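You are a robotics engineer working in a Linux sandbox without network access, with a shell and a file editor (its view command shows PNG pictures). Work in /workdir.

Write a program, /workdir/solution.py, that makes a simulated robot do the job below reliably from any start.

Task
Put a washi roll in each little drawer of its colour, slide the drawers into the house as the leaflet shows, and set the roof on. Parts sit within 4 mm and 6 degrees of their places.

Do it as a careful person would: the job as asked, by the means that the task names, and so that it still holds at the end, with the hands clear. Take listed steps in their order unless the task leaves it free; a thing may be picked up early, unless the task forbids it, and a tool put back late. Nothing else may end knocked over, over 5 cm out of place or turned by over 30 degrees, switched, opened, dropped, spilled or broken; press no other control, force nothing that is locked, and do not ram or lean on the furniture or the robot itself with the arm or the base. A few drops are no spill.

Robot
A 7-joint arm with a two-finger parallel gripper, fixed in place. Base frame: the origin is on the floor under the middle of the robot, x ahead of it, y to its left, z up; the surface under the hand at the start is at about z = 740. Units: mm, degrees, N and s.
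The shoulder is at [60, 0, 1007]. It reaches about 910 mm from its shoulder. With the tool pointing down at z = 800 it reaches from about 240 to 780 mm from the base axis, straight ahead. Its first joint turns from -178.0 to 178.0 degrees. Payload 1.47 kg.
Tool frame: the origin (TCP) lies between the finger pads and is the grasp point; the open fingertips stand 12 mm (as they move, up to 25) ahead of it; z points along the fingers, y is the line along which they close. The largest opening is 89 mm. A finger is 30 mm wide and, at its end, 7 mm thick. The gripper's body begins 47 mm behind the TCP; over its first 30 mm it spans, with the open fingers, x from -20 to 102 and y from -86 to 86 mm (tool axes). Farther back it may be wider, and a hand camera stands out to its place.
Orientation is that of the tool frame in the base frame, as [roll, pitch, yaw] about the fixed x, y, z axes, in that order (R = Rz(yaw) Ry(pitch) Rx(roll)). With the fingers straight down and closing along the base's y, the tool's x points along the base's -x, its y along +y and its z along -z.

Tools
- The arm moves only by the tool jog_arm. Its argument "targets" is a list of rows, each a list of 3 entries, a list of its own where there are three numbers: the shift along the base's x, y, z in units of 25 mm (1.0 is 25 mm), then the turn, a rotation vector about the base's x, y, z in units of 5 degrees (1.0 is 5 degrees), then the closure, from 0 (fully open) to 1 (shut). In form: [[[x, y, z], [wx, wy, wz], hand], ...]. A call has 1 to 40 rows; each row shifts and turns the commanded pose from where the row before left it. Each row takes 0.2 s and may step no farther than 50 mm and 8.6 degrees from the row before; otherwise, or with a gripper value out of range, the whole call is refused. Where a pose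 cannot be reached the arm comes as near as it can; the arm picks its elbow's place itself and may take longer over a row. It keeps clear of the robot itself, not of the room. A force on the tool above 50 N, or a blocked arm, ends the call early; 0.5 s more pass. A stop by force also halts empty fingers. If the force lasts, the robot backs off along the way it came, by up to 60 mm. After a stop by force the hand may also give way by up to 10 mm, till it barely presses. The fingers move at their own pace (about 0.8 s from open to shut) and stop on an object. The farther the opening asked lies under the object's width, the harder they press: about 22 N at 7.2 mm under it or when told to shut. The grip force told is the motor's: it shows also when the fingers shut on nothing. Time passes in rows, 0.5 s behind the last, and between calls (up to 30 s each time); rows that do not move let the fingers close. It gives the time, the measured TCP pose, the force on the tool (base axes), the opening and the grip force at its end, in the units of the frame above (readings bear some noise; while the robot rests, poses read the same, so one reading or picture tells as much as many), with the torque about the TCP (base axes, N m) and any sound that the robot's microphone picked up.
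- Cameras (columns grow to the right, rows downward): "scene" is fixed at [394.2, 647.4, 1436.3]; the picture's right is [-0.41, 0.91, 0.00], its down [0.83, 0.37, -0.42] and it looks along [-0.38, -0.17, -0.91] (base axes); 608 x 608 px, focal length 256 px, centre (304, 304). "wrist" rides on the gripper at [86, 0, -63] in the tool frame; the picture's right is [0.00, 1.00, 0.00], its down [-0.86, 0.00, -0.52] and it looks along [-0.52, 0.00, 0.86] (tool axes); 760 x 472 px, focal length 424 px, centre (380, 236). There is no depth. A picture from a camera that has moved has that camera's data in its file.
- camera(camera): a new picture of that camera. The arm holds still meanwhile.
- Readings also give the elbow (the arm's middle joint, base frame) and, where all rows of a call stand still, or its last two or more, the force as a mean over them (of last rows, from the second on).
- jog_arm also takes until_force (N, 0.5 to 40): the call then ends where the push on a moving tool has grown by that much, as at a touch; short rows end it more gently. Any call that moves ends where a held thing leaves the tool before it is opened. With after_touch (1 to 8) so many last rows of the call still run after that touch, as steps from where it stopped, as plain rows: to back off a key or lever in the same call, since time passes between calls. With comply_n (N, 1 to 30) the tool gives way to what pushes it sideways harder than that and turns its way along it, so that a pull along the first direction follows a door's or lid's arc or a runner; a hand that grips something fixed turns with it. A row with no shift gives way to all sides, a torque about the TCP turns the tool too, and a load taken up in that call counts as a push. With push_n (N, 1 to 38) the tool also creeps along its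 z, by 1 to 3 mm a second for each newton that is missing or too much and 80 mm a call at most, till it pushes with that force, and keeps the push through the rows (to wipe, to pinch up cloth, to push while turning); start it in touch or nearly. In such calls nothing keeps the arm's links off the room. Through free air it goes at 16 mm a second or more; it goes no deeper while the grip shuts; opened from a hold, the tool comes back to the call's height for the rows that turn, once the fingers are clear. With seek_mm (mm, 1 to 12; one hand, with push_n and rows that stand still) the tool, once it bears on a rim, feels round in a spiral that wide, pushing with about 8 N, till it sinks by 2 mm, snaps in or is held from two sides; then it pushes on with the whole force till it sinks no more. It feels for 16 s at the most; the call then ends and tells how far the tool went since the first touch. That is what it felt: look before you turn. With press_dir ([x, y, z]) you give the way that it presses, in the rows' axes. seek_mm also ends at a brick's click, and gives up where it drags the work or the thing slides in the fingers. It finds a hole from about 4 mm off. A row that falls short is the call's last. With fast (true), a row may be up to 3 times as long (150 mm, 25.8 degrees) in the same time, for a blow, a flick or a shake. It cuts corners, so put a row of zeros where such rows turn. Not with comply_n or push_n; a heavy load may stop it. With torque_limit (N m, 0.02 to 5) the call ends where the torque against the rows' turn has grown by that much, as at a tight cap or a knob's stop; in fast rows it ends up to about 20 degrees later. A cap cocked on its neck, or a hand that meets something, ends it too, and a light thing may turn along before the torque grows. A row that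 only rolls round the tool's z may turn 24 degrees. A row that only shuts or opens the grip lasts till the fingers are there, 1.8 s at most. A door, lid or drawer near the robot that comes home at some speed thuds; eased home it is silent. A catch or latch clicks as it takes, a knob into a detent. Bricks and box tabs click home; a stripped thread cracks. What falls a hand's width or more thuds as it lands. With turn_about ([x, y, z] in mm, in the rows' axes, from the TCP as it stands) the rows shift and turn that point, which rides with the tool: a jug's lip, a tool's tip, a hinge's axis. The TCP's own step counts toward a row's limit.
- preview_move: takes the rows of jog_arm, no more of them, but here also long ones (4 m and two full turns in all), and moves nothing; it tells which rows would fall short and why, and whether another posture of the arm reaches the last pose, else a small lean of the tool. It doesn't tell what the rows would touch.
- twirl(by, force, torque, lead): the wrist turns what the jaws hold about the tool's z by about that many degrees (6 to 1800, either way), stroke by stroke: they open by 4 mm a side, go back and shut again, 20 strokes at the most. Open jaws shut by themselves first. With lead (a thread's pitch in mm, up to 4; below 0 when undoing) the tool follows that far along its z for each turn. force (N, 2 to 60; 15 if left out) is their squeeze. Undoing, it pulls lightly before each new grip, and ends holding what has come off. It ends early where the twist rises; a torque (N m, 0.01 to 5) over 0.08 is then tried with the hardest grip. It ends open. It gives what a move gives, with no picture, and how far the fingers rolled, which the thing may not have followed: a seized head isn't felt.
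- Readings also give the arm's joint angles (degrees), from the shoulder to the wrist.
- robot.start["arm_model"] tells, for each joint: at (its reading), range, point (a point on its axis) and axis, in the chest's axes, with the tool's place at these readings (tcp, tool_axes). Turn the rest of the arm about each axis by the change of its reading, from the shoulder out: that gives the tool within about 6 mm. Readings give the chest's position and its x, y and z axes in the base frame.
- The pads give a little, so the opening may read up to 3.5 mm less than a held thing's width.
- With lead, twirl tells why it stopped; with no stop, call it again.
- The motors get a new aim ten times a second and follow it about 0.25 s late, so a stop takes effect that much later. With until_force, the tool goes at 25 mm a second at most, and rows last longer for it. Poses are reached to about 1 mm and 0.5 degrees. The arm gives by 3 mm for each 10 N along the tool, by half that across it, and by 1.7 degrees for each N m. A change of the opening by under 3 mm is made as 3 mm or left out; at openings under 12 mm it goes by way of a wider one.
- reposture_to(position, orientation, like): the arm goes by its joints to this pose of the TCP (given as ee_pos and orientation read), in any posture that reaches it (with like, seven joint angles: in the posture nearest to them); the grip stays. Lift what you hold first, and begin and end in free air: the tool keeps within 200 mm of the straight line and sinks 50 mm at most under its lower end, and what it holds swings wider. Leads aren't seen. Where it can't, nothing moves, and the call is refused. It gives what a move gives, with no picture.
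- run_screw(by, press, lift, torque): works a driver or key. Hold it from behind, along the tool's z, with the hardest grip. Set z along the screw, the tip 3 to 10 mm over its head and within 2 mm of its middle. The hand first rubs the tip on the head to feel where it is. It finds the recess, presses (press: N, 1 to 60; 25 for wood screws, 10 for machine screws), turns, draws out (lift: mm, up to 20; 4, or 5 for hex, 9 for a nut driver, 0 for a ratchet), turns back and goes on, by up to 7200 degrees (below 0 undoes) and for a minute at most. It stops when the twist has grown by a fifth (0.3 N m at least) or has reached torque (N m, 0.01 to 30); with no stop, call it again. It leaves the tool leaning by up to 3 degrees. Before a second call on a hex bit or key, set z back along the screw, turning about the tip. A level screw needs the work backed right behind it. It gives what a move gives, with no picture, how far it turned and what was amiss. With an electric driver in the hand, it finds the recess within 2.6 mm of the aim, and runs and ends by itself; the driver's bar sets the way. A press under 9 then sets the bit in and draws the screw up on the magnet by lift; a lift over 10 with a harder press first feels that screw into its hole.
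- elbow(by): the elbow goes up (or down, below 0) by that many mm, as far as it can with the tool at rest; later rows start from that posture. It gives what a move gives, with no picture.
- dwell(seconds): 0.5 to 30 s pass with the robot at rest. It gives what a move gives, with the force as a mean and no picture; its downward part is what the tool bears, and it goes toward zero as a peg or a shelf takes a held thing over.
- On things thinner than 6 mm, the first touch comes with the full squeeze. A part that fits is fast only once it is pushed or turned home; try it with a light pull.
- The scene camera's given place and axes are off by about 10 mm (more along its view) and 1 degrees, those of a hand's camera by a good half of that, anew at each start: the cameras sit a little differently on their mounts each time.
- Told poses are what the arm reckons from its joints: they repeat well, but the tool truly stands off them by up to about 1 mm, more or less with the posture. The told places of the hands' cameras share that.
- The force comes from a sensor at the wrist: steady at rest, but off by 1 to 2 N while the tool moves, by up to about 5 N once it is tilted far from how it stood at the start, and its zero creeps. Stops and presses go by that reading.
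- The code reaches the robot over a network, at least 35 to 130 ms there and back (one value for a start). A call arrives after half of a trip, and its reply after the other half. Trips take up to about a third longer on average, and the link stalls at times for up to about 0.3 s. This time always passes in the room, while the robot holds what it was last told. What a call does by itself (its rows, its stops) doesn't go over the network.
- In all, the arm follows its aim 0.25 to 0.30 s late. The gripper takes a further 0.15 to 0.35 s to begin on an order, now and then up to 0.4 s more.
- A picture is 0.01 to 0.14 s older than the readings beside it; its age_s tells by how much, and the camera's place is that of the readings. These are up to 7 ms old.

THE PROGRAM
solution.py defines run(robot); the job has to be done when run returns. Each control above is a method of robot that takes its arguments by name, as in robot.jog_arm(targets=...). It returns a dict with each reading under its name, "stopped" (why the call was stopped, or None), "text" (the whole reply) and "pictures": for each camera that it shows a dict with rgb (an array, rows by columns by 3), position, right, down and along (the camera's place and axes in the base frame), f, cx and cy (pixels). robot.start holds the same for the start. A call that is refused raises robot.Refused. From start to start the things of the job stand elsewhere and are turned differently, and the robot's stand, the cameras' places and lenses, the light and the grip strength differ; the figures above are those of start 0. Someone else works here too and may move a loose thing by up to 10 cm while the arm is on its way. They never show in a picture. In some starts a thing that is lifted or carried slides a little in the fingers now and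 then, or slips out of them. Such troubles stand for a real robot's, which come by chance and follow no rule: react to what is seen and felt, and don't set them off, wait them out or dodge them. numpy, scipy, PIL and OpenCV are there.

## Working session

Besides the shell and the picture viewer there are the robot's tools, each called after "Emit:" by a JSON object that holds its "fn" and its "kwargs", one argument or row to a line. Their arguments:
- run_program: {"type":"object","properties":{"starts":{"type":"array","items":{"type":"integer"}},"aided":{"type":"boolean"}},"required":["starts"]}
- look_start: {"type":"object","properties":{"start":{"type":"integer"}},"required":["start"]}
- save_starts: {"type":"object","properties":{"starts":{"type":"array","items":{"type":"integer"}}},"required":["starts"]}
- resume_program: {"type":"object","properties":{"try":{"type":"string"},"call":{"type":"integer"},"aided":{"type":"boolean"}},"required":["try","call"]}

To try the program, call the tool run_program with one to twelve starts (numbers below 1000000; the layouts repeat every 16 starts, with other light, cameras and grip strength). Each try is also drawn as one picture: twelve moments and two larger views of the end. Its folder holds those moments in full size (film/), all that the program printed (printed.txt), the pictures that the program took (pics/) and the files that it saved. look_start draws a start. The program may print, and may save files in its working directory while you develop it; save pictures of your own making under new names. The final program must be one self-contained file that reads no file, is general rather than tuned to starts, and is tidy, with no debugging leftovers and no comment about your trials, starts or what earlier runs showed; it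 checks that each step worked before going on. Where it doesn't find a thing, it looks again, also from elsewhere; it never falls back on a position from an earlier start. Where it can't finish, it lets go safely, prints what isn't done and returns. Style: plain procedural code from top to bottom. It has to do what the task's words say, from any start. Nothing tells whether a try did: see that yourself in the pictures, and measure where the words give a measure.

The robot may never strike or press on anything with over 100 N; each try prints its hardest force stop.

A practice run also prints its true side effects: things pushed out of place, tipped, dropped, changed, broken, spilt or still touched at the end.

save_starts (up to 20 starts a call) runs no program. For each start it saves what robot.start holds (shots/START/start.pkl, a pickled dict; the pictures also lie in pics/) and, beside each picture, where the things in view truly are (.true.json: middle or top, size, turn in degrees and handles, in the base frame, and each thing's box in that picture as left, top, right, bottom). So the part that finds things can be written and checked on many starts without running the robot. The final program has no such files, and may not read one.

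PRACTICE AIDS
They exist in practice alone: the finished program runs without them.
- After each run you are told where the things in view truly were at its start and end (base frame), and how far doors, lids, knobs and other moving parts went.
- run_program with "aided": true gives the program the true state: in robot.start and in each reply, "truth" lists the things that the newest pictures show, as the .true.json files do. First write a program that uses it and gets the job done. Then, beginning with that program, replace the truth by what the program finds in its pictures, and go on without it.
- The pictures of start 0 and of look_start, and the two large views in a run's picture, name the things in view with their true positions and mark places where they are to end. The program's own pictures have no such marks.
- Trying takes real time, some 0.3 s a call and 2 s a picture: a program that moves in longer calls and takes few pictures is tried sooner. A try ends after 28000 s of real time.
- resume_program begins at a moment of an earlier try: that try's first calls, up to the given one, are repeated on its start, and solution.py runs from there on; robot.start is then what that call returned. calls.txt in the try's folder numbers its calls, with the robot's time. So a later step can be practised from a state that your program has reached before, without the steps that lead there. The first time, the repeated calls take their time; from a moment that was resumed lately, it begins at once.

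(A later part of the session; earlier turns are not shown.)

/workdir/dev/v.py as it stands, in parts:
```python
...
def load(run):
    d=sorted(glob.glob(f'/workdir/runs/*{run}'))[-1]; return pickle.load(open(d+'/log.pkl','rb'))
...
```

```bash
cd /workdir && sed -n 1,426p dev/p7_job.py
```

```text
# ---------------------------------------------------------------- rolls into drawers

def drop_poses(rig, drawer, seat):
    """Tool poses that hold a roll over the drawer's middle, with the fingers just above its rim."""
    height = 24 - at(inv(seat), oblong(15, 24, tips_ahead(30)))[:, 2].min()
    floor = drawer["pose"] @ shift(0, 0, 2)
    poses = [raised(floor @ turn(yaw * Z) @ inv(seat), height - 2) for yaw in range(0, 360, 20)]
    return easiest(rig, poses, 38, drawer, *borne_by(rig["things"], rig["hand"]))


def nearest_turn(rig, tools):
    return min(tools, key=lambda tool: norm(turn_of(inv(rig["hand"]["pose"]) @ tool)))


def fill(rig, drawer, roll):
    """Puts the roll into the drawer."""
    pick(rig, roll, ROLL_GRASPS, lambda seat: drop_poses(rig, drawer, seat))
    for _ in range(4):
        find(rig, drawer)
        planned = drawer["pose"]
        require(travel(rig, *[raised(tool, 40) for tool in drop_poses(rig, drawer, roll["seat"])], down=40) is not None,
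                f"the {name_of(drawer)} can't be reached with its roll", drawer)
        check_hold(rig, roll)
        if drawer["seen"] and not has_moved(drawer, planned, 8) and (tools := drop_poses(rig, drawer, roll["seat"])):
            break
    else:
        require(False, f"the {name_of(drawer)} doesn't show where it should")
    require(glide(rig, nearest_turn(rig, tools), step=10, until_force=6), "the roll met something above its drawer")
    let_go(rig, roll)
    attach(roll, drawer, drawer["pose"] @ shift(0, 0, 2))
    glide(rig, raised(rig["hand"]["pose"], 50))
    look(rig)
    if not roll["seen"] and roll["parent"] is drawer:
        lose(roll, rig["things"])
    require(roll["seen"], f"the {name_of(roll)} doesn't show in its drawer")


def empty_drawers(rig):
    return [thing for thing in rig["things"] if thing["kind"] == "drawer"
            and not any(roll["colour"] == thing["colour"] for roll in borne_by(rig["things"], thing))]


def fill_next(rig):
    """Fills the drawer that has the shortest way from a roll of its colour."""
    pairs = [(drawer, roll) for drawer in empty_drawers(rig) for roll in loose(rig, "roll")
             if roll["colour"] == drawer["colour"] and not borne_by(rig["things"], drawer)]
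    require(pairs, "a roll lies in a drawer of another colour")
    pairs.sort(key=lambda pair: norm(middle(pair[0]) - middle(pair[1])) + 300 * (pair[0]["faults"] + pair[1]["faults"]))
    for drawer, roll in pairs:
        if rank_grasps(rig, roll, ROLL_GRASPS, lambda seat: drop_poses(rig, drawer, seat)):
            fill(rig, drawer, roll)
            return
    drawer, roll = pairs[0]
    make_room(rig, [drawer if rank_grasps(rig, roll, ROLL_GRASPS, lambda seat: True) else roll])


# ---------------------------------------------------------------- drawers into the house

AT_THE_DOOR = (-8, 2, 8)  # depth, clearance and tilt, as for entering()
DEPTH = 20.0  # how far in a drawer is brought while it is held
FLUSH = 2.2  # how far a drawer that is home may stand out


def sill_of(rig, cell):
    """The frame at the middle of a cell's sill, with y into the house."""
    return rig["house"]["pose"] @ shift((cell[1] - 1) * CELL_PITCH[0], HOUSE_FACE, CELL_FLOOR + cell[0] * CELL_PITCH[1])


def entering(depth, clear=0.0, tilt=0.0):
    """A drawer's pose in a sill's frame: it is this deep inside and this far clear of the sill and
    of one wall, and it is tilted so that the lower corner by that wall leads."""
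    slant = turn(0.6 * tilt * Z) @ turn(tilt * X)
    return shift(21 - 0.7 * clear, min(depth, 0), clear) @ slant @ shift(-21, max(depth, 0) - 25, 0)


def can_enter(rig, drawer, cell, seat):
    """Whether there is reach and room to bring the drawer into the cell when it is held so."""
    left_out = with_contents(rig, drawer)
    others = boxes_but(rig["things"], *left_out, *with_contents(rig, rig["house"]))
    poses = [sill_of(rig, cell) @ entering(*stage) for stage in (AT_THE_DOOR, (2, 0, 8), (-20,), (DEPTH,))]
    return all(awkwardness(rig, pose @ inv(seat), 47, *left_out) < np.inf and gap(boxes_of(drawer, pose), others) > 4
               for pose in poses)


def cells_in_reach(rig, pose):
    """Whether a drawer could be brought into each open cell if the house stood so, with no parts in the way."""
    house = dict(rig["house"], pose=pose)
    bare = dict(rig, house=house, things=[rig["leaflet"], house])
    return all(any(can_enter(bare, {"kind": "drawer"}, cell, grasp["seat"]) for grasp in FRONT_GRASPS)
               for cell in rig["pattern"] if cell not in rig["cells"])


def shift_house(rig):
    """Draws the house over the table, by as little as will do, to where the arm can get at its cells."""
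    house, here = rig["house"], rig["house"]["pose"]
    others = boxes_but(rig["things"], *with_contents(rig, house))
    steps = range(-105, 106, 15)
    moves = sorted(itertools.product(steps, steps, (0, 10, -10, 20, -20)),
                   key=lambda move: norm(np.multiply(move, (1, 1, 1.5))))
    poses = (shift(x, y, 0) @ here @ turn(yaw * Z) for x, y, yaw in moves)
    handy = (pose for pose in poses if over_table(rig, pose[:3, 3], 30)
             and cells_in_reach(rig, pose @ shift(0, -15, 0)) and cells_in_reach(rig, pose)
             and all(gap(boxes_of(house, on), others) > 4 for on in straight(here, pose, 15)))
    goal = next(itertools.islice(handy, 5 * house["moves"], None), None)
    if goal is None:
        make_room(rig, [house])
        return
    grip(rig, house, HOUSE_GRASPS, lambda seat: easiest(rig, [goal @ inv(seat)], 62, *with_contents(rig, house)))
    house["moves"] += 1
    house["faults"] = 0
    seat = inv(rig["hand"]["pose"]) @ house["pose"]
    glide(rig, raised(goal @ inv(seat), 1), step=4, until_force=7)
    set_fingers(rig, rig["width"] + 9)
    house.update(pose=raised(rig["hand"]["pose"] @ seat, -1), distance=np.inf)
    glide(rig, raised(rig["hand"]["pose"], 50))
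    face_cell(rig, (1, 1), 250)


def measure_house(rig, view):
    """Fits the house to a picture that shows a part of it; false if it doesn't fit."""
    house = rig["house"]
    if house["pose"] is None:
        return False
    fitted = max((fit(view, house, boxes_but(rig["things"], house), SPREAD["house"], (*wide, 7, 5, 3, 2, 1.5))
                  for wide in ((), (16, 12, 9))), key=lambda t: t["support"])
    if fitted["support"] > 0.55:
        house["pose"] = fitted["pose"]
        follow(rig["things"])
    return fitted["support"] > 0.55


def house_stands(rig, within):
    """Takes a picture; false if it doesn't show the house within so many mm of where it was."""
    house, planned, load = rig["house"], rig["house"]["pose"], load_of(rig)
    rig["view"] = check_hold(rig, load) if load else look(rig)
    if measure_house(rig, rig["view"]):
        return not has_moved(house, planned, within)
    if house["pose"] is not None:
        lose(house, rig["things"])
    return False


def approach(rig, drawer, cell):
    """Brings the held drawer before its cell. It hides the house there, so that is measured from above first."""
    house = rig["house"]
    find(rig, house)
    side = cell[1] - 1 or np.sign(at(inv(house["pose"]), middle(drawer))[0])
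    lookouts = [house["pose"] @ shift(x, HOUSE_FACE - 45, z) @ inv(drawer["seat"])
                for x, z in ((70 * side, 85), (-70 * side, 85), (0, 115))]
    require(can_enter(rig, drawer, cell, drawer["seat"]) and travel(rig, *lookouts) is not None,
            "the house can't be reached with the drawer", house)
    if not house_stands(rig, 8) or not can_enter(rig, drawer, cell, drawer["seat"]):
        return False
    door = sill_of(rig, cell) @ entering(*AT_THE_DOOR) @ inv(drawer["seat"])
    above = raised(door, (rig["hand"]["pose"] - door)[2, 3])
    require((glide(rig, above) or travel(rig, above) is not None) and glide(rig, door, step=10, until_force=6),
            "the drawer can't be brought before its cell", house)
    check_hold(rig, drawer)
    return house["pose"] is not None


def depth_in(rig, drawer, cell):
    """Takes a picture and measures in it the house and the held drawer. Gives how deep that is in the
    cell, or None if the house doesn't show."""
    view = take_view(rig)
    if not measure_house(rig, view):
        return None
    measure_seat(rig, view, drawer, boxes_of(rig["house"]))
    return at(inv(sill_of(rig, cell)), middle(drawer))[1] + 25


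def enter(rig, drawer, cell):
    """Sets the drawer's leading corner on the sill and slides it in, bearing lightly on the cell's
    floor: against the ceiling it would lift the house. The sill swivels it in the fingers, so it is
    set square again before it goes deep enough to wedge. False if it is drawn back instead."""
    sill, zero = sill_of(rig, cell), np.array(rig["reply"]["mean force"])

    def move(*stages, step=3):
        glide(rig, *[sill @ entering(*stage) @ inv(drawer["seat"]) for stage in stages], step=step)
        return rig["reply"]["mean force"] - zero

    depth, touched = 0, False
    if norm(move((-3, 2, 8), (2, 2, 8))) < 0.7:
        for _ in range(4):
            sill = raised(sill, -0.6)
            if touched := move((2, 0, 8))[2] > 0.45:
                break
    if touched:
        sill = raised(sill, at(inv(sill) @ drawer["pose"], [21, 23, 0])[2] - 0.4)
        borne = move((5.5, 0, 5), (10, 0, 0))[2]
        for goes_left in (4, 3, 2, 1, 0):
            depth = depth_in(rig, drawer, cell) or depth
            mouth = at(rig["aim"] @ drawer["seat"], (25 - depth) * Y)
            sill = shift(mouth) @ turn(yaw_of(rig["house"]["pose"]) * Z)
            square = norm(turn_of(inv(sill) @ drawer["pose"])) < 3
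            if depth < 3 or (depth > DEPTH - 2.5 and square) or not goes_left:
                break
            sill = raised(sill, -0.7 if borne < -0.3 else 0.5 if borne > 1.7 else 0)
            borne = move((depth,), (min(depth + 11, DEPTH),))[2]
    return depth > 11 or move((-14, 0.5, 2), step=5)[2] < -0.8


def slide_in(rig, drawer, cell):
    """Brings the drawer part way into the cell and lets it go there."""
    house = rig["house"]
    pick(rig, drawer, FRONT_GRASPS, lambda seat: can_enter(rig, drawer, cell, seat))
    require(any(approach(rig, drawer, cell) and enter(rig, drawer, cell) for _ in range(6)),
            f"the {name_of(drawer)} doesn't go into its cell")
    rig["begun"] = drawer, cell
    let_go(rig, drawer)
    attach(drawer, house, drawer["pose"])
    glide(rig, shift(-32 * house["pose"][:3, 1]) @ rig["hand"]["pose"], step=10)


def stands_out(rig, cell):
    """How far the cell's drawer stands out in the last picture and by what angle it is askew, going by
    the lower edge of its front; infinitely far if it doesn't show."""
    view = rig["view"]
    guesses = np.array([(out, slack * 69 / (50 - out), slack) for slack in (0, -0.5, 0.5, -1, 1)
                        for out in np.arange(-3, 45, 0.5)])
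    strip = np.array([[x, 0, z] for x in (-18, -15, -12, -9, 9, 12, 15, 18) for z in (0.7, 1.5, 2.5)])
    fronts = [sill_of(rig, cell) @ turn(skew * Z) @ shift(0, -out, 0) for out, skew, _ in guesses]
    mask = coloured(view, rig["pattern"][cell]).astype(np.float32)
    above, below = (sample(mask, pixels(view, [at(front, side * strip) for front in fronts])).mean(1)
                    for side in (1, -1))
    best = np.argmax(above - below - 0.15 * np.abs(guesses[:, 2]))
    return guesses[best, :2] if above[best] - below[best] > 0.55 else (np.inf, 0)


def face_cell(rig, cell, distance):
    """Takes a picture of the cell from in front and above, and measures the house in it."""
    house = rig["house"]
    for _ in range(3):
        find(rig, house)
        front = at(sill_of(rig, cell), [0, -5, 5])
        poses = [aimed_at(front, yaw_of(house["pose"]) - 90 + aside, pitch, distance)
                 for aside in (0, 20, -20) for pitch in (-12, -6, 0, 6, 12)]
        require(travel(rig, *poses) is not None, "the house's front can't be looked at", house)
        if house_stands(rig, 25):
            return
    require(False, "the house doesn't show where it should")


def push_home(rig, drawer, cell):
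    """Pushes the drawer by its knob, with shut fingers, till a picture shows it flush. While it stands
    out it droops and may be askew, so the fingers set it straight as they push, or it would jam."""
    house = rig["house"]
    for _ in range(4):
        for distance in (210, 260, 180):
            face_cell(rig, cell, distance)
            out, skew = stands_out(rig, cell)
            if out < np.inf:
                break
        else:
            rig["begun"] = None
            if drawer["parent"] is house:
                lose(drawer, rig["things"])
            require(False, f"the {name_of(drawer)} isn't in its cell")
        attach(drawer, house, sill_of(rig, cell) @ turn(skew * Z) @ shift(0, 25 - out, 0))
        if out < FLUSH:
            rig["begun"], rig["cells"][cell], house["faults"] = None, drawer, 0
            return
        droop = min(1.3 * (out + 11) / (50 - out) - 0.3, 5.5)
        fingertips = pointing_down(-90) @ shift(15, 0, -tips_ahead(0))
        start, *push = (sill_of(rig, cell) @ turn(awry * skew * Z) @ shift(0, -11 - y, 6 - awry * droop) @ fingertips
                        for y, awry in ((out + 6, 1), (out + 1, 1), (0.8 * out, 0), (0.2, 0)))
        set_fingers(rig, 0)
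        require(travel(rig, raised(start, 25)) is not None, "there is no room to push the drawer", house)
        if glide(rig, start, step=10, until_force=6):
            glide(rig, *push, step=4, until_force=8)
        attach(drawer, house, sill_of(rig, cell) @ shift(0, 25, 0))
        glide(rig, shift(-12 * house["pose"][:3, 1]) @ rig["hand"]["pose"])
    require(False, f"the {name_of(drawer)} doesn't go home")


def stow_next(rig):
    """Slides a drawer into the lowest row that has an open cell, the nearest drawer first.
    One that already sticks in such a cell counts as begun."""
    open_cells = [cell for cell in sorted(rig["pattern"]) if cell not in rig["cells"]]
    pairs = [(drawer, cell) for cell in open_cells if cell[0] == open_cells[0][0]
             for drawer in loose(rig, "drawer") if drawer["colour"] == rig["pattern"][cell]]
    pairs.sort(key=lambda pair: norm(middle(pair[0]) - forecourt(rig)[0, :3, 3]) + 300 * pair[0]["faults"])
    for drawer, cell in pairs:
        if norm(middle(drawer) - at(sill_of(rig, cell), (0, -5, 11))) < 16:
            rig["begun"] = drawer, cell
            return
    for drawer, cell in pairs:
        if rank_grasps(rig, drawer, FRONT_GRASPS, lambda seat: can_enter(rig, drawer, cell, seat)):
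            slide_in(rig, drawer, cell)
            return
    blockers = [thing for thing in loose(rig, "drawer") + [rig["roof"]] if gap(boxes_of(thing), forecourt(rig)) < 1]
    make_room(rig, [drawer for drawer, _ in pairs], blockers)


def check_cells(rig):
    """Looks whether all drawers are still flush; one that isn't counts as only begun."""
    face_cell(rig, (1, 1), 250)
    for cell in rig["cells"]:
        if stands_out(rig, cell)[0] > FLUSH + 1:
            rig["begun"] = rig["cells"].pop(cell), cell
            require(False, f"the {name_of(rig['begun'][0])} doesn't show flush in its cell")


# ---------------------------------------------------------------- the roof

def roof_poses(rig, seat):
    poses = [rig["house"]["pose"] @ shift(0, 0, HOUSE_TOP) @ turn(yaw * Z) @ inv(seat) for yaw in (0, 180)]
    return easiest(rig, poses, 66, *with_contents(rig, rig["roof"]))


def lower_roof(rig, place):
    """Lowers the held roof on to its place. Where it lands on the block that its socket should
    take, it is lifted and tried a little to the side; false if it never drops."""
    roof = rig["roof"]
    glide(rig, raised(place, 25) @ inv(roof["seat"]), step=15)
    for r, angle in [(0, 0)] + [(r, angle) for r in (2, 4) for angle in range(90, 450, 120 // r)]:
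        check_hold(rig, roof)
        goal = shift(at(turn(angle * Z), r * X)) @ place @ inv(roof["seat"])
        glide(rig, raised(goal, 14), step=5)
        require(not glide(rig, raised(goal, -12), step=2, until_force=8), "there is no house under the roof")
        if (rig["hand"]["pose"] - goal)[2, 3] < 4.8:
            return True
        glide(rig, raised(rig["hand"]["pose"], 7), step=4)
    return False


def set_roof(rig):
    """Sets the roof on. It hides what is under it, so the house is measured from beside it."""
    roof, house = rig["roof"], rig["house"]
    if not rank_grasps(rig, roof, ROOF_GRASPS, lambda seat: roof_poses(rig, seat)):
        make_room(rig, [roof])
        return
    pick(rig, roof, ROOF_GRASPS, lambda seat: roof_poses(rig, seat))
    for _ in range(4):
        find(rig, house)
        beside = [shift(side * house["pose"][:3, 1] + 30 * Z) @ tool
                  for side in (-115, 115, -85, 85) for tool in roof_poses(rig, roof["seat"])]
        require(travel(rig, *beside) is not None, "the house can't be reached with the roof", house)
        if house_stands(rig, 10) and roof_poses(rig, roof["seat"]):
            break
    else:
        require(False, "the house doesn't show beside the roof")
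    require(lower_roof(rig, nearest_turn(rig, roof_poses(rig, roof["seat"])) @ roof["seat"]),
            "the roof doesn't come to sit on the house")
    let_go(rig, roof)
    glide(rig, raised(rig["hand"]["pose"], 70))
    face_cell(rig, (2, 1), 270)
    require(roof["seen"], "the roof doesn't show on the house")
    seat = inv(house["pose"]) @ roof["pose"]
    require(norm(seat[:3, 3] - (HOUSE_TOP - 1.5) * Z) < 4 and lean_of(seat) < 3 and abs(wrap(2 * yaw_of(seat))) < 8,
            "the roof doesn't sit true")
    attach(roof, house, roof["pose"])


# ---------------------------------------------------------------- the job

PATIENCE = 20


def recover(rig):
    """Takes the hand up out of the way, and sets down what it holds."""
    if load_of(rig) is None and gripping(rig):
        set_fingers(rig, rig["reply"]["opening"] + 9)
    if rig["hand"]["pose"][2, 3] < CRUISE:
        glide(rig, raised(rig["hand"]["pose"], 15 if load_of(rig) else 50), step=12)
    if load_of(rig):
        put_down(rig, load_of(rig))


def take_next_step(rig):
    """Does the one thing that is due as matters stand."""
    lost = [thing for thing in rig["things"] if thing["pose"] is None and thing["parent"] is None]
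    awkward = [thing for thing in rig["things"][2:] if thing["faults"] > 1 and thing["parent"] is None]
    if "table" not in rig:
        learn_the_table(rig)
    elif rig["begun"] and rig["house"]["faults"] < 2:
        push_home(rig, *rig["begun"])
    elif lost:
        find(rig, lost[0])
    elif awkward:
        make_room(rig, awkward[:1])
    elif empty_drawers(rig):
        look_at(rig, middle(rig["house"]), 330)
        if all(thing["pose"] is not None for thing in rig["things"]):
            fill_next(rig)
    elif rig["house"]["faults"] > (1 if rig["begun"] else 2) or not cells_in_reach(rig, rig["house"]["pose"]):
        shift_house(rig)
    elif len(rig["cells"]) < 9:
        stow_next(rig)
    else:
        check_cells(rig)
        if rig["roof"]["pose"] is not None:
            set_roof(rig)


def work(rig):
    """Takes step after step till the roof is on, or till many in a row have brought no progress."""
    best, idle, upset = -np.inf, 0, False
    while rig["roof"]["parent"] is not rig["house"] and idle < PATIENCE:
        try:
            if upset:
                recover(rig)
            take_next_step(rig)
            upset = False
        except Exception as trouble:
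            print(f"Trouble: {trouble}.")
            upset = True
        progress = len(rig["cells"]) - len(empty_drawers(rig))
        idle = 0 if progress > best else idle + 1
        best = max(best, progress)


def run(robot):
    things = list_things()
    rig = {"robot": robot, "things": things, "leaflet": things[0], "house": things[1], "roof": things[2], "hand": {},
           "aim": np.eye(4), "closure": 0.0, "mount": np.eye(4), "pattern": None, "cells": {}, "begun": None}
    note(rig, robot.start)
    work(rig)
    if rig["roof"]["parent"] is rig["house"]:
        print("Done: the drawers are filled and in the house, and the roof is on.")
        return
    for _ in range(3):
            recover(rig)
    print(f"Not done: {len(empty_drawers(rig))} drawers lack their rolls, {9 - len(rig['cells'])} aren't in the house,"
          " and the roof isn't on.")
```

```bash
cd /workdir && awk '$0~/./' runs/045_start156/calls.txt | sed -n '1,3p;600,720p' | tr '\n' ';' ; echo; ls runs/045_start156/pics | grep png | tail -110 | tr '\n' ' '; cat dev/v.py dev/dbg.py dev/ed.py
```

```text
1 0.1 s preview_move;2 5.4 s jog_arm;3 5.5 s camera;600 1010.9 s jog_arm;601 1012.9 s jog_arm;602 1013.0 s preview_move;603 1014.7 s jog_arm;604 1014.8 s camera;605 1017.2 s jog_arm;606 1017.2 s preview_move;607 1018.8 s jog_arm;608 1021.0 s jog_arm;609 1024.4 s jog_arm;610 1025.8 s jog_arm;611 1025.9 s preview_move;612 1027.7 s jog_arm;613 1027.8 s camera;614 1028.0 s preview_move;615 1028.1 s preview_move;616 1028.1 s preview_move;617 1028.2 s preview_move;618 1028.3 s preview_move;619 1028.3 s preview_move;620 1028.4 s preview_move;621 1028.5 s preview_move;622 1028.5 s preview_move;623 1028.6 s preview_move;624 1028.6 s preview_move;625 1028.7 s preview_move;626 1028.8 s preview_move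;627 1028.8 s preview_move;628 1028.9 s preview_move;629 1028.9 s preview_move;630 1029.0 s preview_move;631 1029.0 s preview_move;632 1029.1 s preview_move;633 1029.2 s preview_move;634 1029.2 s preview_move;635 1029.3 s preview_move;636 1029.3 s preview_move;637 1029.4 s preview_move;638 1029.5 s preview_move;639 1033.7 s jog_arm;640 1035.1 s reposture_to;641 1035.2 s preview_move;642 1041.7 s jog_arm;643 1043.9 s jog_arm;644 1044.0 s camera;645 1046.6 s jog_arm;646 1046.7 s camera;647 1049.5 s jog_arm;648 1051.5 s jog_arm;649 1053.5 s jog_arm;650 1053.5 s camera;651 1053.6 s preview_move;652 1060.6 s jog_arm;653 1060.7 s camera;654 1062.6 s jog_arm;655 1064.8 s jog_arm;656 1064.9 s camera;657 1067.0 s jog_arm;658 1068.5 s jog_arm;659 1072.9 s jog_arm;660 1072.9 s camera;661 1075.6 s jog_arm;662 1075.6 s camera;663 1077.8 s jog_arm;664 1079.8 s jog_arm;665 1079.8 s preview_move;666 1081.6 s jog_arm;667 1081.7 s camera;668 1084.0 s jog_arm;669 1084.1 s preview_move;670 1085.7 s jog_arm;671 1087.9 s jog_arm;672 1090.7 s jog_arm;673 1092.1 s jog_arm;674 1092.1 s preview_move;675 1093.9 s jog_arm;676 1094.0 s camera;677 1094.2 s preview_move;678 1095.8 s jog_arm;679 1098.0 s jog_arm;680 1099.3 s jog_arm;681 1100.7 s jog_arm;682 1100.8 s preview_move;683 1102.6 s jog_arm;684 1102.6 s camera;685 1102.8 s preview_move;686 1104.5 s jog_arm;687 1106.7 s jog_arm;688 1108.0 s jog_arm;689 1109.5 s jog_arm;690 1109.6 s preview_move;691 1111.4 s jog_arm;692 1111.5 s camera;693 1111.7 s preview_move;694 1113.3 s jog_arm;695 1115.5 s jog_arm;696 1116.9 s jog_arm;697 1118.2 s jog_arm;698 1120.6 s jog_arm;699 1120.7 s preview_move;700 1122.3 s jog_arm;701 1122.3 s camera;702 1122.5 s preview_move;703 1124.2 s jog_arm;704 1126.3 s jog_arm;705 1127.8 s jog_arm;706 1129.2 s jog_arm;707 1129.3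 s preview_move;708 1131.1 s jog_arm;709 1131.1 s camera;710 1131.3 s preview_move;711 1132.9 s jog_arm;712 1135.1 s jog_arm;713 1136.5 s jog_arm;714 1137.9 s jog_arm;715 1138.0 s preview_move;716 1139.8 s jog_arm;717 1139.8 s camera;718 1140.0 s preview_move;719 1141.6 s jog_arm;720 1143.8 s jog_arm;
298_wrist.png 302_wrist.png 306_wrist.png 310_wrist.png 312_wrist.png 317_wrist.png 327_wrist.png 382_wrist.png 384_wrist.png 389_wrist.png 393_wrist.png 396_wrist.png 401_wrist.png 403_wrist.png 408_wrist.png 417_wrist.png 423_wrist.png 425_wrist.png 429_wrist.png 433_wrist.png 437_wrist.png 442_wrist.png 444_wrist.png 449_wrist.png 459_wrist.png 463_wrist.png 465_wrist.png 469_wrist.png 473_wrist.png 476_wrist.png 482_wrist.png 484_wrist.png 489_wrist.png 498_wrist.png 504_wrist.png 506_wrist.png 510_wrist.png 514_wrist.png 517_wrist.png 522_wrist.png 524_wrist.png 529_wrist.png 538_wrist.png 543_wrist.png 545_wrist.png 550_wrist.png 554_wrist.png 557_wrist.png 561_wrist.png 563_wrist.png 569_wrist.png 578_wrist.png 585_wrist.png 587_wrist.png 591_wrist.png 596_wrist.png 599_wrist.png 605_wrist.png 607_wrist.png 612_wrist.png 621_wrist.png 631_wrist.png 633_wrist.png 637_wrist.png 641_wrist.png 644_wrist.png 650_wrist.png 652_wrist.png 658_wrist.png 667_wrist.png 698_wrist.png 700_wrist.png 704_wrist.png 707_wrist.png 711_wrist.png 715_wrist.png 717_wrist.png 722_wrist.png 731_wrist.png 739_wrist.png 747_wrist.png 757_wrist.png 765_wrist.png 773_wrist.png 781_wrist.png 790_wrist.png 798_wrist.png 806_wrist.png 815_wrist.png 824_wrist.png 832_wrist.png 840_wrist.png 848_wrist.png 857_wrist.png 865_wrist.png 874_wrist.png 882_wrist.png 891_wrist.png 899_wrist.png 907_wrist.png 915_wrist.png 924_wrist.png 933_wrist.png 941_wrist.png 949_wrist.png 958_wrist.png 966_wrist.png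 974_wrist.png 982_wrist.png 992_wrist.png """v.py RUN [list | i j k ... | a-b] [sc=] [nc=] [crop=x0,y0,x1,y1]"""
from data import *; import sys
from sol import *
np.set_printoptions(linewidth=200,suppress=True,precision=1)
def load(run):
    d=sorted(glob.glob(f'/workdir/runs/*{run}'))[-1]; return pickle.load(open(d+'/log.pkl','rb'))
def view_of(l):
    return make_view(dict(l['pic'],rgb=cv2.imdecode(l['pic']['rgb'],1)),l['told'] if 'told' in l else camera_pose(l['pic']),l['mount'],l.get('fingers',l['tool']@finger_boxes(l['opening']+3.5)))
def state(l,key='after'):
    T=[dict(t) for t in l.get(key,l['before'])]; hand={'pose':l['tool']}
    for t in T: t['parent']=None if t['parent'] is None else hand if t['parent']<0 else T[t['parent']]
    return T
def overlay(l,sc=1,marks=True):
    v=view_of(l); im=cv2.resize(cv2.imdecode(l['pic']['rgb'],1),None,fx=sc,fy=sc,interpolation=cv2.INTER_CUBIC if sc>=1 else cv2.INTER_AREA); T=state(l)
    for t in T:
        if t['pose'] is None or not marks: continue
        o=boxes_but(T,t,*borne_by(T,t))
        if t['kind']=='roll' and t['parent'] is not None and t['parent'].get('kind')=='drawer': t=dict(t,kind='core'); o=t['parent']['pose']@WALLS
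        P,n,off,f=match_edges(v,t,o,2)
        for uv,oo,ff in zip(pixels(v,P),off,f):
            cv2.circle(im,tuple(np.round(((uv+.5)*sc-.5)*8).astype(int)),7,(0,255,0) if ff and abs(oo)<0.8 else (255,0,255),-1,cv2.LINE_AA,3)
    return im
if __name__=='__main__':
    L=load(sys.argv[1]); opt=dict(a.split('=') for a in sys.argv[2:] if '=' in a); ids=[]
    for a in sys.argv[2:]:
        if '=' in a or a=='list': continue
        ids+=range(int(a.split('-')[0]),min(len(L),int(a.split('-')[1])+1)) if '-' in a else [int(a)]
    if 'list' in sys.argv:
        for i in ids or range(len(L)):
            l=L[i]; print(i,l['clock'],'<'.join(l['where']),arm_coordinates(l['tool']).round().astype(int),'o',l['opening'],'f',l['force'])
    else:
        sc=float(opt.get('sc',0.6)); ims=[]
        for i in ids:
            im=overlay(L[i],sc,opt.get('marks','1')=='1')
            if 'crop' in opt: x0,y0,x1,y1=(int(int(c)*sc) for c in opt['crop'].split(',')); im=im[y0:y1,x0:x1].copy()
            cv2.putText(im,str(i)+' '+([w for w in L[i]['where'][1:] if w[:2]!='g:']+['-'])[0].split(':')[0],(4,16),0,0.55,(255,0,0),2); ims.append(im)
        save('t.png',ims,min(len(ims),int(opt.get('nc',3))))


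# ======== DEBUG
import pickle, sys, time
_n = [0]; _log = []
_take_view, _update, _note = take_view, update_things, note
_rig = {}
def take_view(rig):
    v = _take_view(rig)
    r = _rig["r"]; f = sys._getframe(1); names = []
    while f and f.f_code.co_name != "run" and len(names) < 4: names.append(f"{f.f_code.co_name}:{f.f_lineno}"); f = f.f_back
    p = dict(r["pictures"]["wrist"]); p["rgb"] = cv2.imencode(".png", p["rgb"])[1]
    ix = {id(t): k for k, t in enumerate(rig["things"])}
    snap = lambda: [dict(t, parent=None if t["parent"] is None else ix.get(id(t["parent"]), -1)) for t in rig["things"]]
    _log.append(dict(pic=p, tool=rig["hand"]["pose"], mount=rig["mount"], told=v["told"], fingers=v["fingers"], where=names, truth=r.get("truth"), before=snap(), rig={k: rig[k] for k in ("closure", "width") if k in rig},
                     clock=rig["reply"]["clock"], opening=rig["reply"]["opening"], force=rig["reply"]["force"], joints=rig["reply"]["joint angles"]))
    _rig["snap"] = snap
    return v
def update_things(view, things):
    _update(view, things); _log[-1]["after"] = _rig["snap"]()
_events = []
def note(rig, reply):
    _note(rig, reply)
    if reply.get("stopped") and not (sys._getframe(3).f_code.co_name == "glide" and sys._getframe(5).f_code.co_name in ("lower_roof", "put_down", "run") and "force on" in reply["stopped"]):
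        f = sys._getframe(2); names = []
        while f and len(names) < 2:
            if f.f_code.co_name not in ("glide", "g", "pass_through"): names.append(f"{f.f_code.co_name}:{f.f_lineno}")
            f = f.f_back
        print("STOP", len(_log), reply["stopped"][15:50], reply["force"], *names)
_require = require
def require(condition, trouble, *a):
    if not condition: print(f"[{len(_log)}]", end=" ")
    _require(condition, trouble, *a)
def _trace(name, text):
    f = globals()[name]
    def g(*a, **k):
        n = len(_log); r = f(*a, **k); t = text(r, *a)
        if t: open("trace.txt", "a").write(f"{n}-{len(_log)} {name} {t}\n")
        return r
    globals()[name] = g
_trace("fill", lambda r, rig, d, roll: f"{d['colour']} {roll['seat'][:3, 3].round(1)}")
_trace("slide_in", lambda r, rig, d, cell: f"{d['colour']} {cell}")
_trace("enter", lambda r, rig, *a: f"{r} {rig['house']['pose'][:3, 3].round(1)} {yaw_of(rig['house']['pose']):.1f}")
_pass = pass_through
def pass_through(rig, poses, **kw):
    j = rig["reply"]["joint angles"]; r = _pass(rig, poses, **kw)
    if not r and not rig["reply"]["stopped"]:
        open("trace.txt", "a").write(f"{len(_log)} SHORT {sys._getframe(1).f_code.co_name} {j} {arm_coordinates(poses[0]).round()} -> {arm_coordinates(poses[-1]).round()} at {arm_coordinates(rig['hand']['pose']).round()} {rig['reply']['joint angles']} {rig['reply']['text'][:330]!r}\n")
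    return r
_glide = glide
def glide(rig, *goals, **kw):
    r = _glide(rig, *goals, **kw); f = sys._getframe(1)
    if f.f_code.co_name == "move":
        g = f.f_locals; o = f.f_back.f_locals; S = sill_of(rig, o["cell"]); P = inv(S) @ g["drawer"]["pose"]; G = entering(*g["stages"][-1]); p = [0, 25 - max(g["stages"][-1][0], 0), 0]
        open("trace.txt", "a").write(f"   {np.round(g['stages'][-1], 1)} dz {(g['sill'] - S)[2, 3]:.2f} err {(at(P, p) - at(G, p)).round(1)} {turn_of(inv(G) @ P).round(1)} f {(S[:3, :3].T @ (rig['reply']['mean force'] - g['zero'])).round(1)}\n")
    return r
_trace("house_stands", lambda r, rig, w: f"{r} {w} " + ("None" if rig['house']['pose'] is None else f"{rig['house']['pose'][:3, 3].round(1)} {yaw_of(rig['house']['pose']):.1f}"))
_trace("stands_out", lambda r, rig, cell: f"{cell} {r[0]} {r[1]:.1f}")
_trace("depth_in", lambda r, rig, d, cell: f"{r and round(r, 1)} {turn_of(inv(sill_of(rig, cell)) @ d['pose']).round(1)} {r and at(inv(sill_of(rig, cell)) @ d['pose'], [0, 25 - r, 0]).round(1)} house {rig['house']['pose'][:3, 3].round(1)} {yaw_of(rig['house']['pose']):.1f}")
_straighten = straighten
def straighten(rig, limit):
    j = rig['reply']['joint angles']; t = rig['reply']['clock']; _straighten(rig, limit)
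    if t != rig['reply']['clock']: open("trace.txt", "a").write(f"{len(_log)} straighten {limit} {load_of(rig) is not None} {np.round(j[:3])} {np.round(rig['reply']['joint angles'][:3])}\n")
_trace("lower_roof", lambda r, rig, p: f"{r}")
_trace("shift_house", lambda r, rig: f"{rig['house']['pose'][:3, 3].round(1)} {yaw_of(rig['house']['pose']):.1f}")
_trace("put_down", lambda r, rig, t: name_of(t))
_trace("lose", lambda r, t, things: f"{name_of(t)} {t['last'] is not None and t['last'][:3, 3].round()}")
_trace("set_roof", lambda r, rig: f"{rig['roof']['seat'] is not None and rig['roof']['seat'][:3, 3].round(1)}")
_run = run
class _Robot:
    def __init__(s, r): s.r = r; s.start = r.start
    def __getattr__(s, k): return getattr(s.r, k)
    def camera(s, **kw):
        _rig["r"] = s.r.camera(**kw); return _rig["r"]
    def preview_move(s, **kw):
        r = s.r.preview_move(**kw)
        if "every row" not in r["text"]:
            g = sys._getframe(1).f_locals
            if "goal" not in g: return r
            open("previews.txt", "a").write(f"{len(_log)} {arm_coordinates(g['rig']['hand']['pose']).round()} {g['rig']['reply']['joint angles']} -> {arm_coordinates(g['goal']).round()} n={len(kw['targets'])} {r['text'][:400]}\n")
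        return r
def run(robot):
    t0 = time.time(); np.set_printoptions(suppress=True, linewidth=200)
    try: _run(_Robot(robot))
    except Exception:
        import traceback; print("CRASH", "".join(traceback.format_exc().split("During handling")[-1].splitlines(True)[-7:]))
    finally:
        pickle.dump(_log, open("log.pkl", "wb")); print("pictures", len(_log), "real", round(time.time() - t0))
def sub(fn, a, b, n=1):
    s=open(fn).read(); assert s.count(a)>=1, (fn,a); assert n!=1 or s.count(a)==1,(fn,a,s.count(a)); open(fn,'w').write(s.replace(a,b))
```

```bash
cd /workdir/dev && cat > m156.py <<'E'
import cv2, numpy as np, json
d='/workdir/runs/045_start156/pics/'
ids=[711,715,717,722,731,739,747,757,765]
ims=[]
for i in ids:
    im=cv2.imread(d+f'{i}_wrist.png'); j=json.load(open(d+f'{i}_wrist.json')); print(i,np.round(j['position'],1))
    im=cv2.resize(im[120:472,200:560],None,fx=1.2,fy=1.2,interpolation=cv2.INTER_CUBIC); cv2.putText(im,str(i),(4,18),0,0.6,(255,0,0),2); ims.append(im)
cv2.imwrite('t.png',np.vstack([np.hstack(ims[k:k+3]) for k in (0,3,6)]))
E
python m156.py; cat /workdir/runs/045_start156/pics/731_wrist.json
```

```text
711 [374.8 366.3 857.1]
715 [346.4 376.8 877. ]
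717 [338.8 386.1 879.3]
722 [351.4 374.  962.5]
731 [350.5 373.8 963.1]
739 [349.7 372.6 963.6]
747 [351.  373.7 962.7]
757 [350.7 372.9 963.2]
765 [351.2 374.3 963.4]
{"position": [350.5, 373.8, 963.1], "right": [-0.6691, -0.7432, 0.0005], "down": [-0.5456, 0.4916, 0.6786], "along": [-0.5046, 0.4539, -0.7345], "f": 423.9, "cx": 380.0, "cy": 236.0, "age_s": 0.091}
```

View /workdir/dev/t.png

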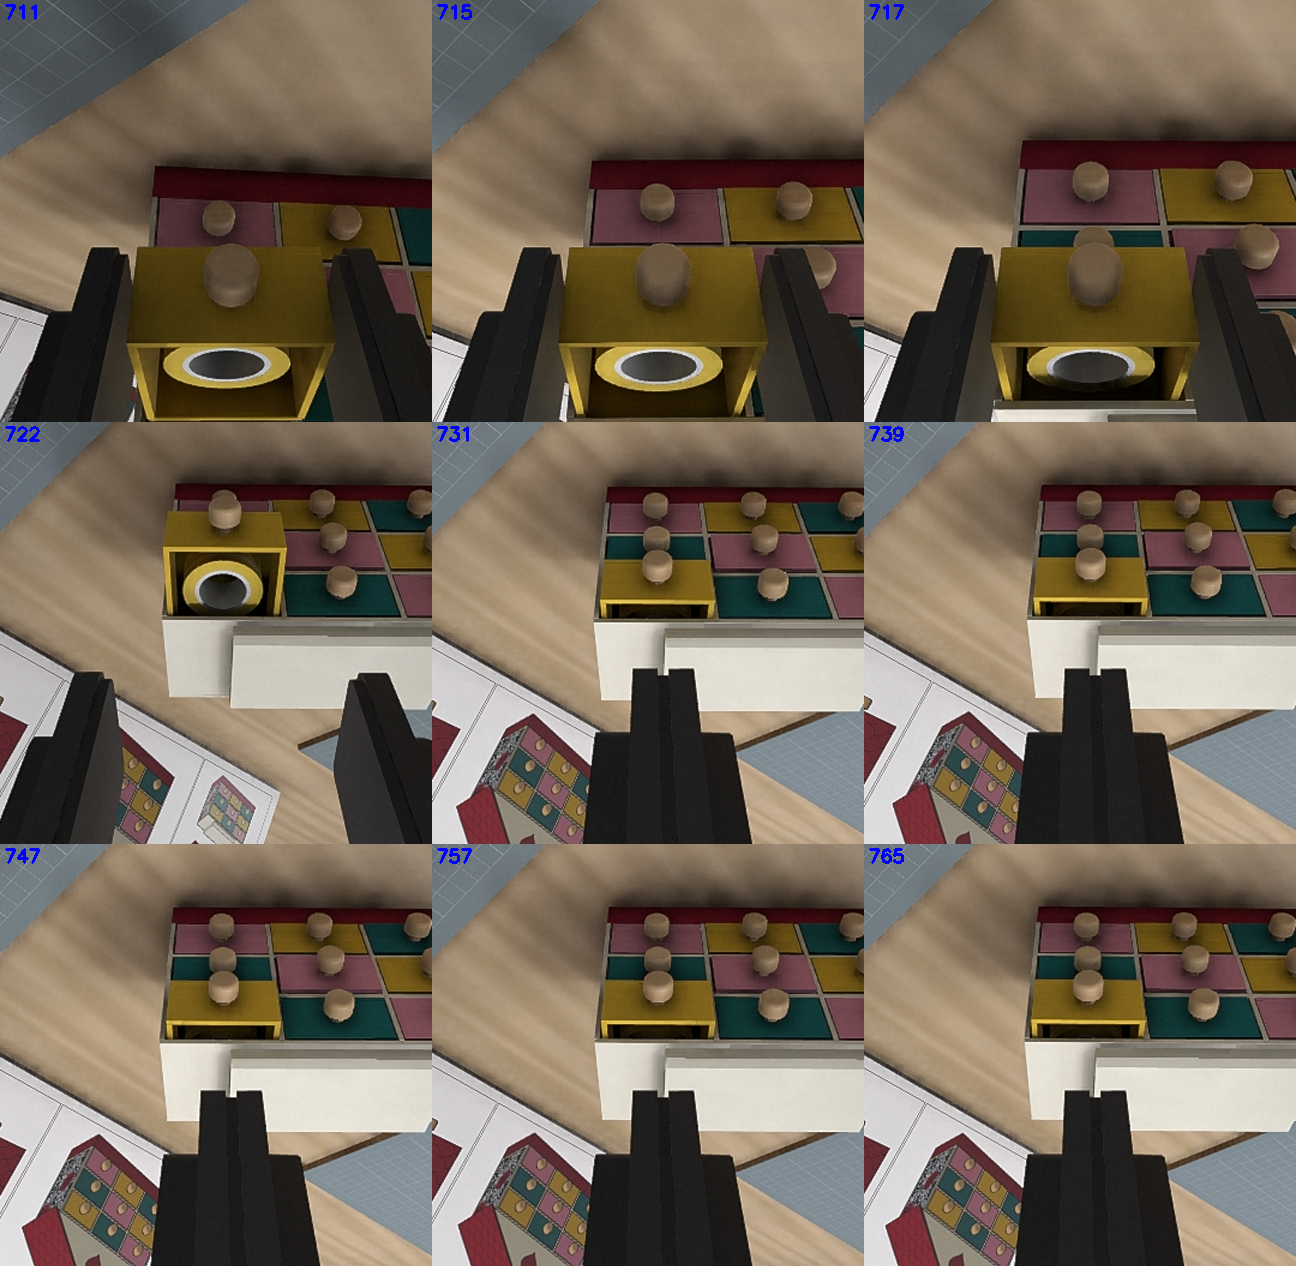

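```bash
cd /workdir && cat dev/p4_move.py
```

```text
# ---------------------------------------------------------------- moving the arm

CRUISE = 905.0  # the TCP's height at which the hand clears all parts
WIDEST = 88.8
DOWN = turn(180 * X)
LENS = np.array([86.4, 0.0, -62.6])  # the wrist camera's place and line of sight in the tool frame
SIGHT = np.array([-0.518, 0.0, 0.856])
TABLE_TOP = box(-1500, 1500, -1500, 1500, 600, TABLE)[None]
PALM = [box(-22, 22, -52, 52, -75, -47), box(-37, 37, -52, 52, -140, -75), box(-55, -25, -20, 20, -125, -75),
        box(68, 104, -18, 18, -90, -45), box(30, 85, -10, 10, -135, -85), box(-50, 50, -62, 62, -300, -140)]
# A finger's outline for pictures and for clearances: from and to how far behind the tip it is how thick.
FINGER_SEEN = ((0, 18, 7.7), (18, 45, 13.5), (45, 60, 28))
FINGER_FELT = ((0, 5, 10), (5, 12, 13.5), (12, 20, 17), (20, 45, 22), (45, 60, 28))
HALF_SIZE = {"roll": 15, "drawer": 33, "roof": 70}
EASY_POSTURE = np.array([-26.0, 18, 31, 90, -10, 73, 6])


def tips_ahead(opening):
    """How far the fingertips stand ahead of the TCP; they swing forward as they close."""
    return np.sqrt(55 ** 2 - (opening / 2 - 9) ** 2) - 29.8


def finger_boxes(opening, shape=FINGER_SEEN):
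    tip, pad = tips_ahead(opening), opening / 2
    finger = [box(-15, 15, pad, pad + thick, tip - end, tip - start) for start, end, thick in shape]
    finger.append(box(-15, 15, 0, pad + 42, -70, tip - 60))
    return np.array(finger + [turn(180 * Z) @ part for part in finger])


def hand_boxes(opening):
    return np.concatenate([PALM, finger_boxes(opening, FINGER_FELT)])


def gap(these, those):
    """The room between two sets of boxes, up to 50 mm; below zero they overlap."""
    apart = these[:, None, :3, 3] - those[None, :, :3, 3]
    sizes = [norm(boxes[:, :3, :3], axis=(1, 2)) for boxes in (these, those)]
    i, j = np.nonzero(norm(apart, axis=2) < sizes[0][:, None] + sizes[1] + 50)
    a, b = these[i, :3, :3].swapaxes(1, 2), those[j, :3, :3].swapaxes(1, 2)
    axes = np.concatenate([a, b, np.cross(a[:, :, None], b[:, None]).reshape(-1, 9, 3)], axis=1)
    axes /= norm(axes, axis=2, keepdims=True) + 1e-9
    extent = np.abs(axes @ np.concatenate([a, b], axis=1).swapaxes(1, 2)).sum(2)
    return (np.abs((axes * apart[i, j][:, None]).sum(2)) - extent).max(1).min(initial=50)


def room(rig, pose, opening, *left_out):
    """The room that the hand, with what it holds, has from all other things at this pose."""
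    held = borne_by(rig["things"], rig["hand"])
    load = inv(rig["hand"]["pose"]) @ boxes_but(held)
    return gap(pose @ np.concatenate([hand_boxes(opening), load]),
               np.concatenate([TABLE_TOP, boxes_but(rig["things"], *held, *left_out)]))


def reach_left(pose):
    """How much farther from the shoulder the wrist could be."""
    along = pose[:3, 2]
    flange = pose[:3, 3] - 247 * along - SHOULDER
    across = flange - (flange @ along) * along
    return 632 - norm(flange - 76 * across / norm(across))


def require(condition, trouble, *awkward):
    """Breaks off the step if a check has failed, and notes the things whose places are to blame."""
    if not condition:
        for thing in awkward:
            thing["faults"] += 1
        raise RuntimeError(trouble)


def name_of(thing):
    return thing["kind"] if thing["colour"] not in COLOURS else f"{thing['colour']} {thing['kind']}"


def load_of(rig):
    return next((thing for thing in rig["things"] if thing["parent"] is rig["hand"]), None)


def gripping(rig):
    return rig["reply"]["grasp_force"] > 0.7 and rig["reply"]["opening"] > 5


def note(rig, reply):
    """Takes in the robot's readings. The arm stops up to half a millimetre off the pose that it was
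    aimed at, so rows go on from that aim, unless the arm was stopped or fell short."""
    pose = shift(reply["ee_pos"])
    pose[:3, :3] = Rotation.from_euler("xyz", reply["orientation"], degrees=True).as_matrix()
    rig["reply"], rig["hand"]["pose"] = reply, pose
    if reply.get("stopped") or norm((pose - rig["aim"])[:3, 3]) > 3 or norm(turn_of(inv(pose) @ rig["aim"])) > 2:
        rig["aim"] = pose
    off = (rig["aim"] - pose)[:3, 3]
    rig["aim"] = shift(off.clip(-0.7, 0.7) - off) @ rig["aim"]
    follow(rig["things"])
    load = load_of(rig)
    if load and (not gripping(rig) or "left the tool" in str(reply["stopped"])):
        lose(load, rig["things"])
        require(False, f"the {name_of(load)} slipped out of the fingers")


def rows_through(rig, poses):
    return [[list((b - a)[:3, 3] / 25), list(turn_of(b @ inv(a)) / 5), rig["closure"]]
            for a, b in zip([rig["aim"]] + poses, poses)]


def part_way(start, goal, share):
    return shift(share * (goal - start)[:3, 3]) @ start @ turn(share * turn_of(inv(start) @ goal))


def straight(start, goal, step):
    count = int(max(norm((goal - start)[:3, 3]), 5 * norm(turn_of(inv(start) @ goal))) / step) + 1
    return [part_way(start, goal, k / count) for k in range(1, count + 1)]


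def pass_through(rig, poses, **limits):
    """Runs through the poses and comes to rest; false if the arm was stopped or fell short."""
    for first in range(0, len(poses), 37):
        part = poses[first:first + 37]
        reply = rig["robot"].jog_arm(targets=rows_through(rig, part + part[-1:] * 3), **limits)
        rig["aim"] = part[-1]
        note(rig, reply)
        if rig["reply"]["stopped"] or norm((rig["hand"]["pose"] - part[-1])[:3, 3]) > 6:
            return False
    return True


def glide(rig, *goals, step=20, **limits):
    """Moves on straight lines from goal to goal."""
    starts = (rig["aim"],) + goals
    return pass_through(rig, [pose for a, b in zip(starts, goals) for pose in straight(a, b, step)], **limits)


def set_fingers(rig, opening):
    closure = 1 - float(np.clip(opening / WIDEST, 0, 1))
    if closure != rig["closure"]:
        rig["closure"] = closure
        pass_through(rig, [rig["aim"]] * 2)


def arm_coordinates(pose):
    """Radius, bearing and height of the tool, the roll of the wrist, and the tool's tilt in its own axes."""
    level = Rotation.from_matrix((pose @ DOWN)[:3, :3]).as_quat()
    yaw = np.degrees(2 * np.arctan2(level[2], level[3]))
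    place = pose[:3, 3]
    return np.r_[radius(place), bearing(place), place[2], wrap(bearing(place) - yaw),
                 turn_of(DOWN @ turn(-yaw * Z) @ pose)[:2]]


def arm_pose(coordinates):
    """The pose at these coordinates, drawn in as far as it is out of reach."""
    r, angle, z, roll = coordinates[:4]
    pose = shift(polar(r, angle, z)) @ pointing_down(angle - roll) @ turn(np.r_[coordinates[4:], 0])
    while reach_left(pose) < 0 and r > 300:
        r -= 2
        pose[:3, 3] = polar(r, angle, z)
    return pose


def sweep(start, corners, step):
    """Closely spaced poses from the start along a line of arm coordinates."""
    poses = [start]
    for a, b in zip(corners, corners[1:]):
        change = b - a
        length = max(norm([change[0], np.radians(change[1]) * max(a[0], b[0]), change[2]]),
                     4 * (abs(change[1] - change[3]) + norm(change[4:])))
        for u in np.linspace(0, 1, int(np.ceil(length / step - 0.01)) + 1)[1:]:
            poses += straight(poses[-1], arm_pose(a + u * change), 42)
    return poses[1:] or [start]


def over_table(rig, points, margin):
    """Which points lie so far within the part of the table that is known from the things on it."""
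    return (points[..., :2] @ rig["table"][:, :2].T + rig["table"][:, 2]).max(-1) < -margin


def near_mast(points, limit):
    """Which points lie by the scene camera's mast, which stands to the left behind the arm."""
    return (bearing(points) > 100) & (radius(points) < limit)


def distance_from_above(points, boxes):
    """How far each point is from the nearest of the boxes, as seen from above."""
    distance = np.full(len(points), np.inf)
    for part in boxes:
        level = np.c_[points[:, :2], np.full(len(points), part[2, 3])]
        outside = (np.abs(at(inv(part), level)) - 1).clip(0) * norm(part[:3, :3], axis=0)
        distance = np.minimum(distance, norm(outside, axis=1))
    return distance


def free_lane(rig, start, end, margin):
    """The corners of a way for the load that stays over the table, keeps so far from the tall
    things, and passes over as few of the others as it can."""
    load, span = load_of(rig), np.arange(-900, 901, 15.0)
    points = np.array(np.meshgrid(span, span, TABLE)).reshape(3, -1).T
    points = np.vstack([end, start, points[over_table(rig, points, -150)]])
    lying = [thing for thing in rig["things"] if thing["parent"] is None]
    tall, low = (distance_from_above(points, boxes_but(things, *left_out)) - HALF_SIZE[load["kind"]]
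                 for things, left_out in ((rig["things"][:3], [load]), (lying, [])))
    risk = (1 + 15 * (1 - low / 18).clip(0, 1) + 100 * (1 - tall / margin).clip(0)
            + 4 * (1 - radius(points) / 420).clip(0) + 30 * near_mast(points, 435)
            + 5 * ~over_table(rig, points, -10) + 30 * ~over_table(rig, points, -35))
    tree = KDTree(points[:, :2])
    steps = tree.sparse_distance_matrix(tree, 36, output_type="coo_matrix")
    steps.data *= risk[steps.row] + risk[steps.col]
    onward, way = dijkstra(steps, indices=0, return_predecessors=True)[1], [1]
    while onward[way[-1]] >= 0:
        way.append(onward[way[-1]])
    return cv2.approxPolyDP(np.float32(points[way, :2]), 6, False)[1:-1, 0]


def climb(low, height, r):
    """The arm coordinates from one end of a route to where it sets out across the table: up to the height,
    then tilted little, so that the wrist doesn't flip as it rolls, and with r given, out to that radius."""
    high = np.r_[low[:2], height, low[3:]]
    upright = np.r_[r or low[0], high[1:4], low[4:] * min(1, 16 / (norm(low[4:]) + 1e-9))]
    clear_of_mast = [np.r_[r, min(low[1], 95), height, np.clip(low[3], -150, 60), upright[4:]]] if r else []
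    return [low, high, upright] + clear_of_mast


def routes(rig, goal):
    """Ways to the goal, the best first. A load goes low and slowly, so that it falls softly if it slips."""
    here, load = rig["hand"]["pose"], load_of(rig)
    step = 22 if load else 34
    start, end = arm_coordinates(here), arm_coordinates(goal)
    start[3] += 360 * round((rig["reply"]["joint angles"][6] - start[3]) / 360)
    rolls = sorted((roll for roll in end[3] + np.array([-360, 0, 360]) if abs(roll) < 192),
                   key=lambda roll: abs(roll - start[3]) + 20 * max(abs(roll) - 172, 0))
    if abs(rolls[0] - start[3]) < 25 and (norm((goal - here)[:3, 3]) < 130 or min(start[2], end[2]) > CRUISE):
        yield sweep(here, [start, np.r_[end[:3], rolls[0], end[4:]]], step)
    plans = [(CRUISE, (), r) for r in (None, 500, 420, 580)]
    if load and all(thing["pose"] is not None for thing in rig["things"][:3]):
        lanes = [free_lane(rig, here[:3, 3], goal[:3, 3], margin) for margin in (45, 85)] + [()]
        plans[:0] = [(TABLE + clear + start[2] - load["pose"][2, 3], way, None) for clear in (42, 58) for way in lanes]
    for (height, way, r), roll in itertools.product(plans, rolls):
        out, back = (climb(low, height if load and height < CRUISE else max(low[2], height), r)
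                     for low in (start, np.r_[end[:3], roll, end[4:]]))
        gone = np.cumsum(norm(np.diff([here[:2, 3], *way, goal[:2, 3]], axis=0), axis=1))
        between = [np.r_[radius(corner), bearing(corner), (out[-1] + (back[-1] - out[-1]) * length / gone[-1])[2:]]
                   for corner, length in zip(way, gone)]
        yield sweep(here, out + between + back[::-1], step)


def head_for(rig, goals, down, patience):
    """Goes to the first of the goals to which there is a way that is clear of all known things and
    that the arm can follow, and from which it can go so far down. Gives that goal's number, or None
    if the arm falls short or has turned down more ways than there is patience for."""
    here, opening = rig["hand"]["pose"], rig["reply"]["opening"]
    for number, goal in enumerate(goals):
        if reach_left(goal) < 0 or room(rig, goal, opening) < 1.5:
            continue
        margin = min(8, room(rig, here, opening) - 1, room(rig, goal, opening) - 1)
        limit = min(420, radius(here[:3, 3]) - 10, radius(goal[:3, 3]) - 10)
        clear = (poses for poses in routes(rig, goal) if not near_mast(np.array(poses)[:, :3, 3], limit).any()
                 and all(room(rig, pose, opening) > margin for pose in poses))
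        for poses in itertools.islice(clear, 10):
            outline = poses[::-(len(poses) // 39 + 1)][::-1] + [raised(goal, -down)]
            if "every row" in rig["robot"].preview_move(targets=rows_through(rig, outline))["text"]:
                arrived = pass_through(rig, poses)
                require(not rig["reply"]["stopped"], "the arm was stopped on its way")
                rig["aim"] = part_way(rig["aim"], rig["hand"]["pose"], 0.25)
                return number if arrived else None
            patience -= 1
            if patience < 0:
                return None
    return None


def straighten(rig, limit):
    """Takes the arm to an easy posture if its shoulder has flipped over, or if its elbow has swung
    more than so many mm to the left, where it meets the camera's mast."""
    angle = bearing(rig["hand"]["pose"][:3, 3])
    left = at(turn(-angle * Z), rig["reply"]["elbow"] - SHOULDER)[1]
    if left < limit and abs(rig["reply"]["joint angles"][2]) < 100:
        return
    angle = np.clip(angle, -95, 95)
    parked = arm_pose([560, angle, 1000, 0, 0, 0])
    if head_for(rig, [parked], 0, 20) is None:
        glide(rig, raised(rig["hand"]["pose"], parked[2, 3] - rig["hand"]["pose"][2, 3]))
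    note(rig, rig["robot"].reposture_to(position=list(parked[:3, 3]), orientation=[180, 0, float(angle)],
                                        like=list(EASY_POSTURE + angle * np.eye(7)[0])))


def travel(rig, *goals, down=0):
    """Heads for the first goal that can be reached, if need be from an easier posture."""
    for attempt in range(4):
        if attempt == 2:
            straighten(rig, 0)
        number = head_for(rig, goals, down, 25 if attempt < 2 else 150)
        if number is not None or not any(reach_left(goal) > 0 for goal in goals):
            return number
    return None


def aimed_at(target, yaw, pitch, distance):
    """The tool's pose from which the camera sees the target in the middle of its picture."""
    return shift(target) @ pointing_down(yaw, pitch) @ shift(-LENS - distance * SIGHT)
```

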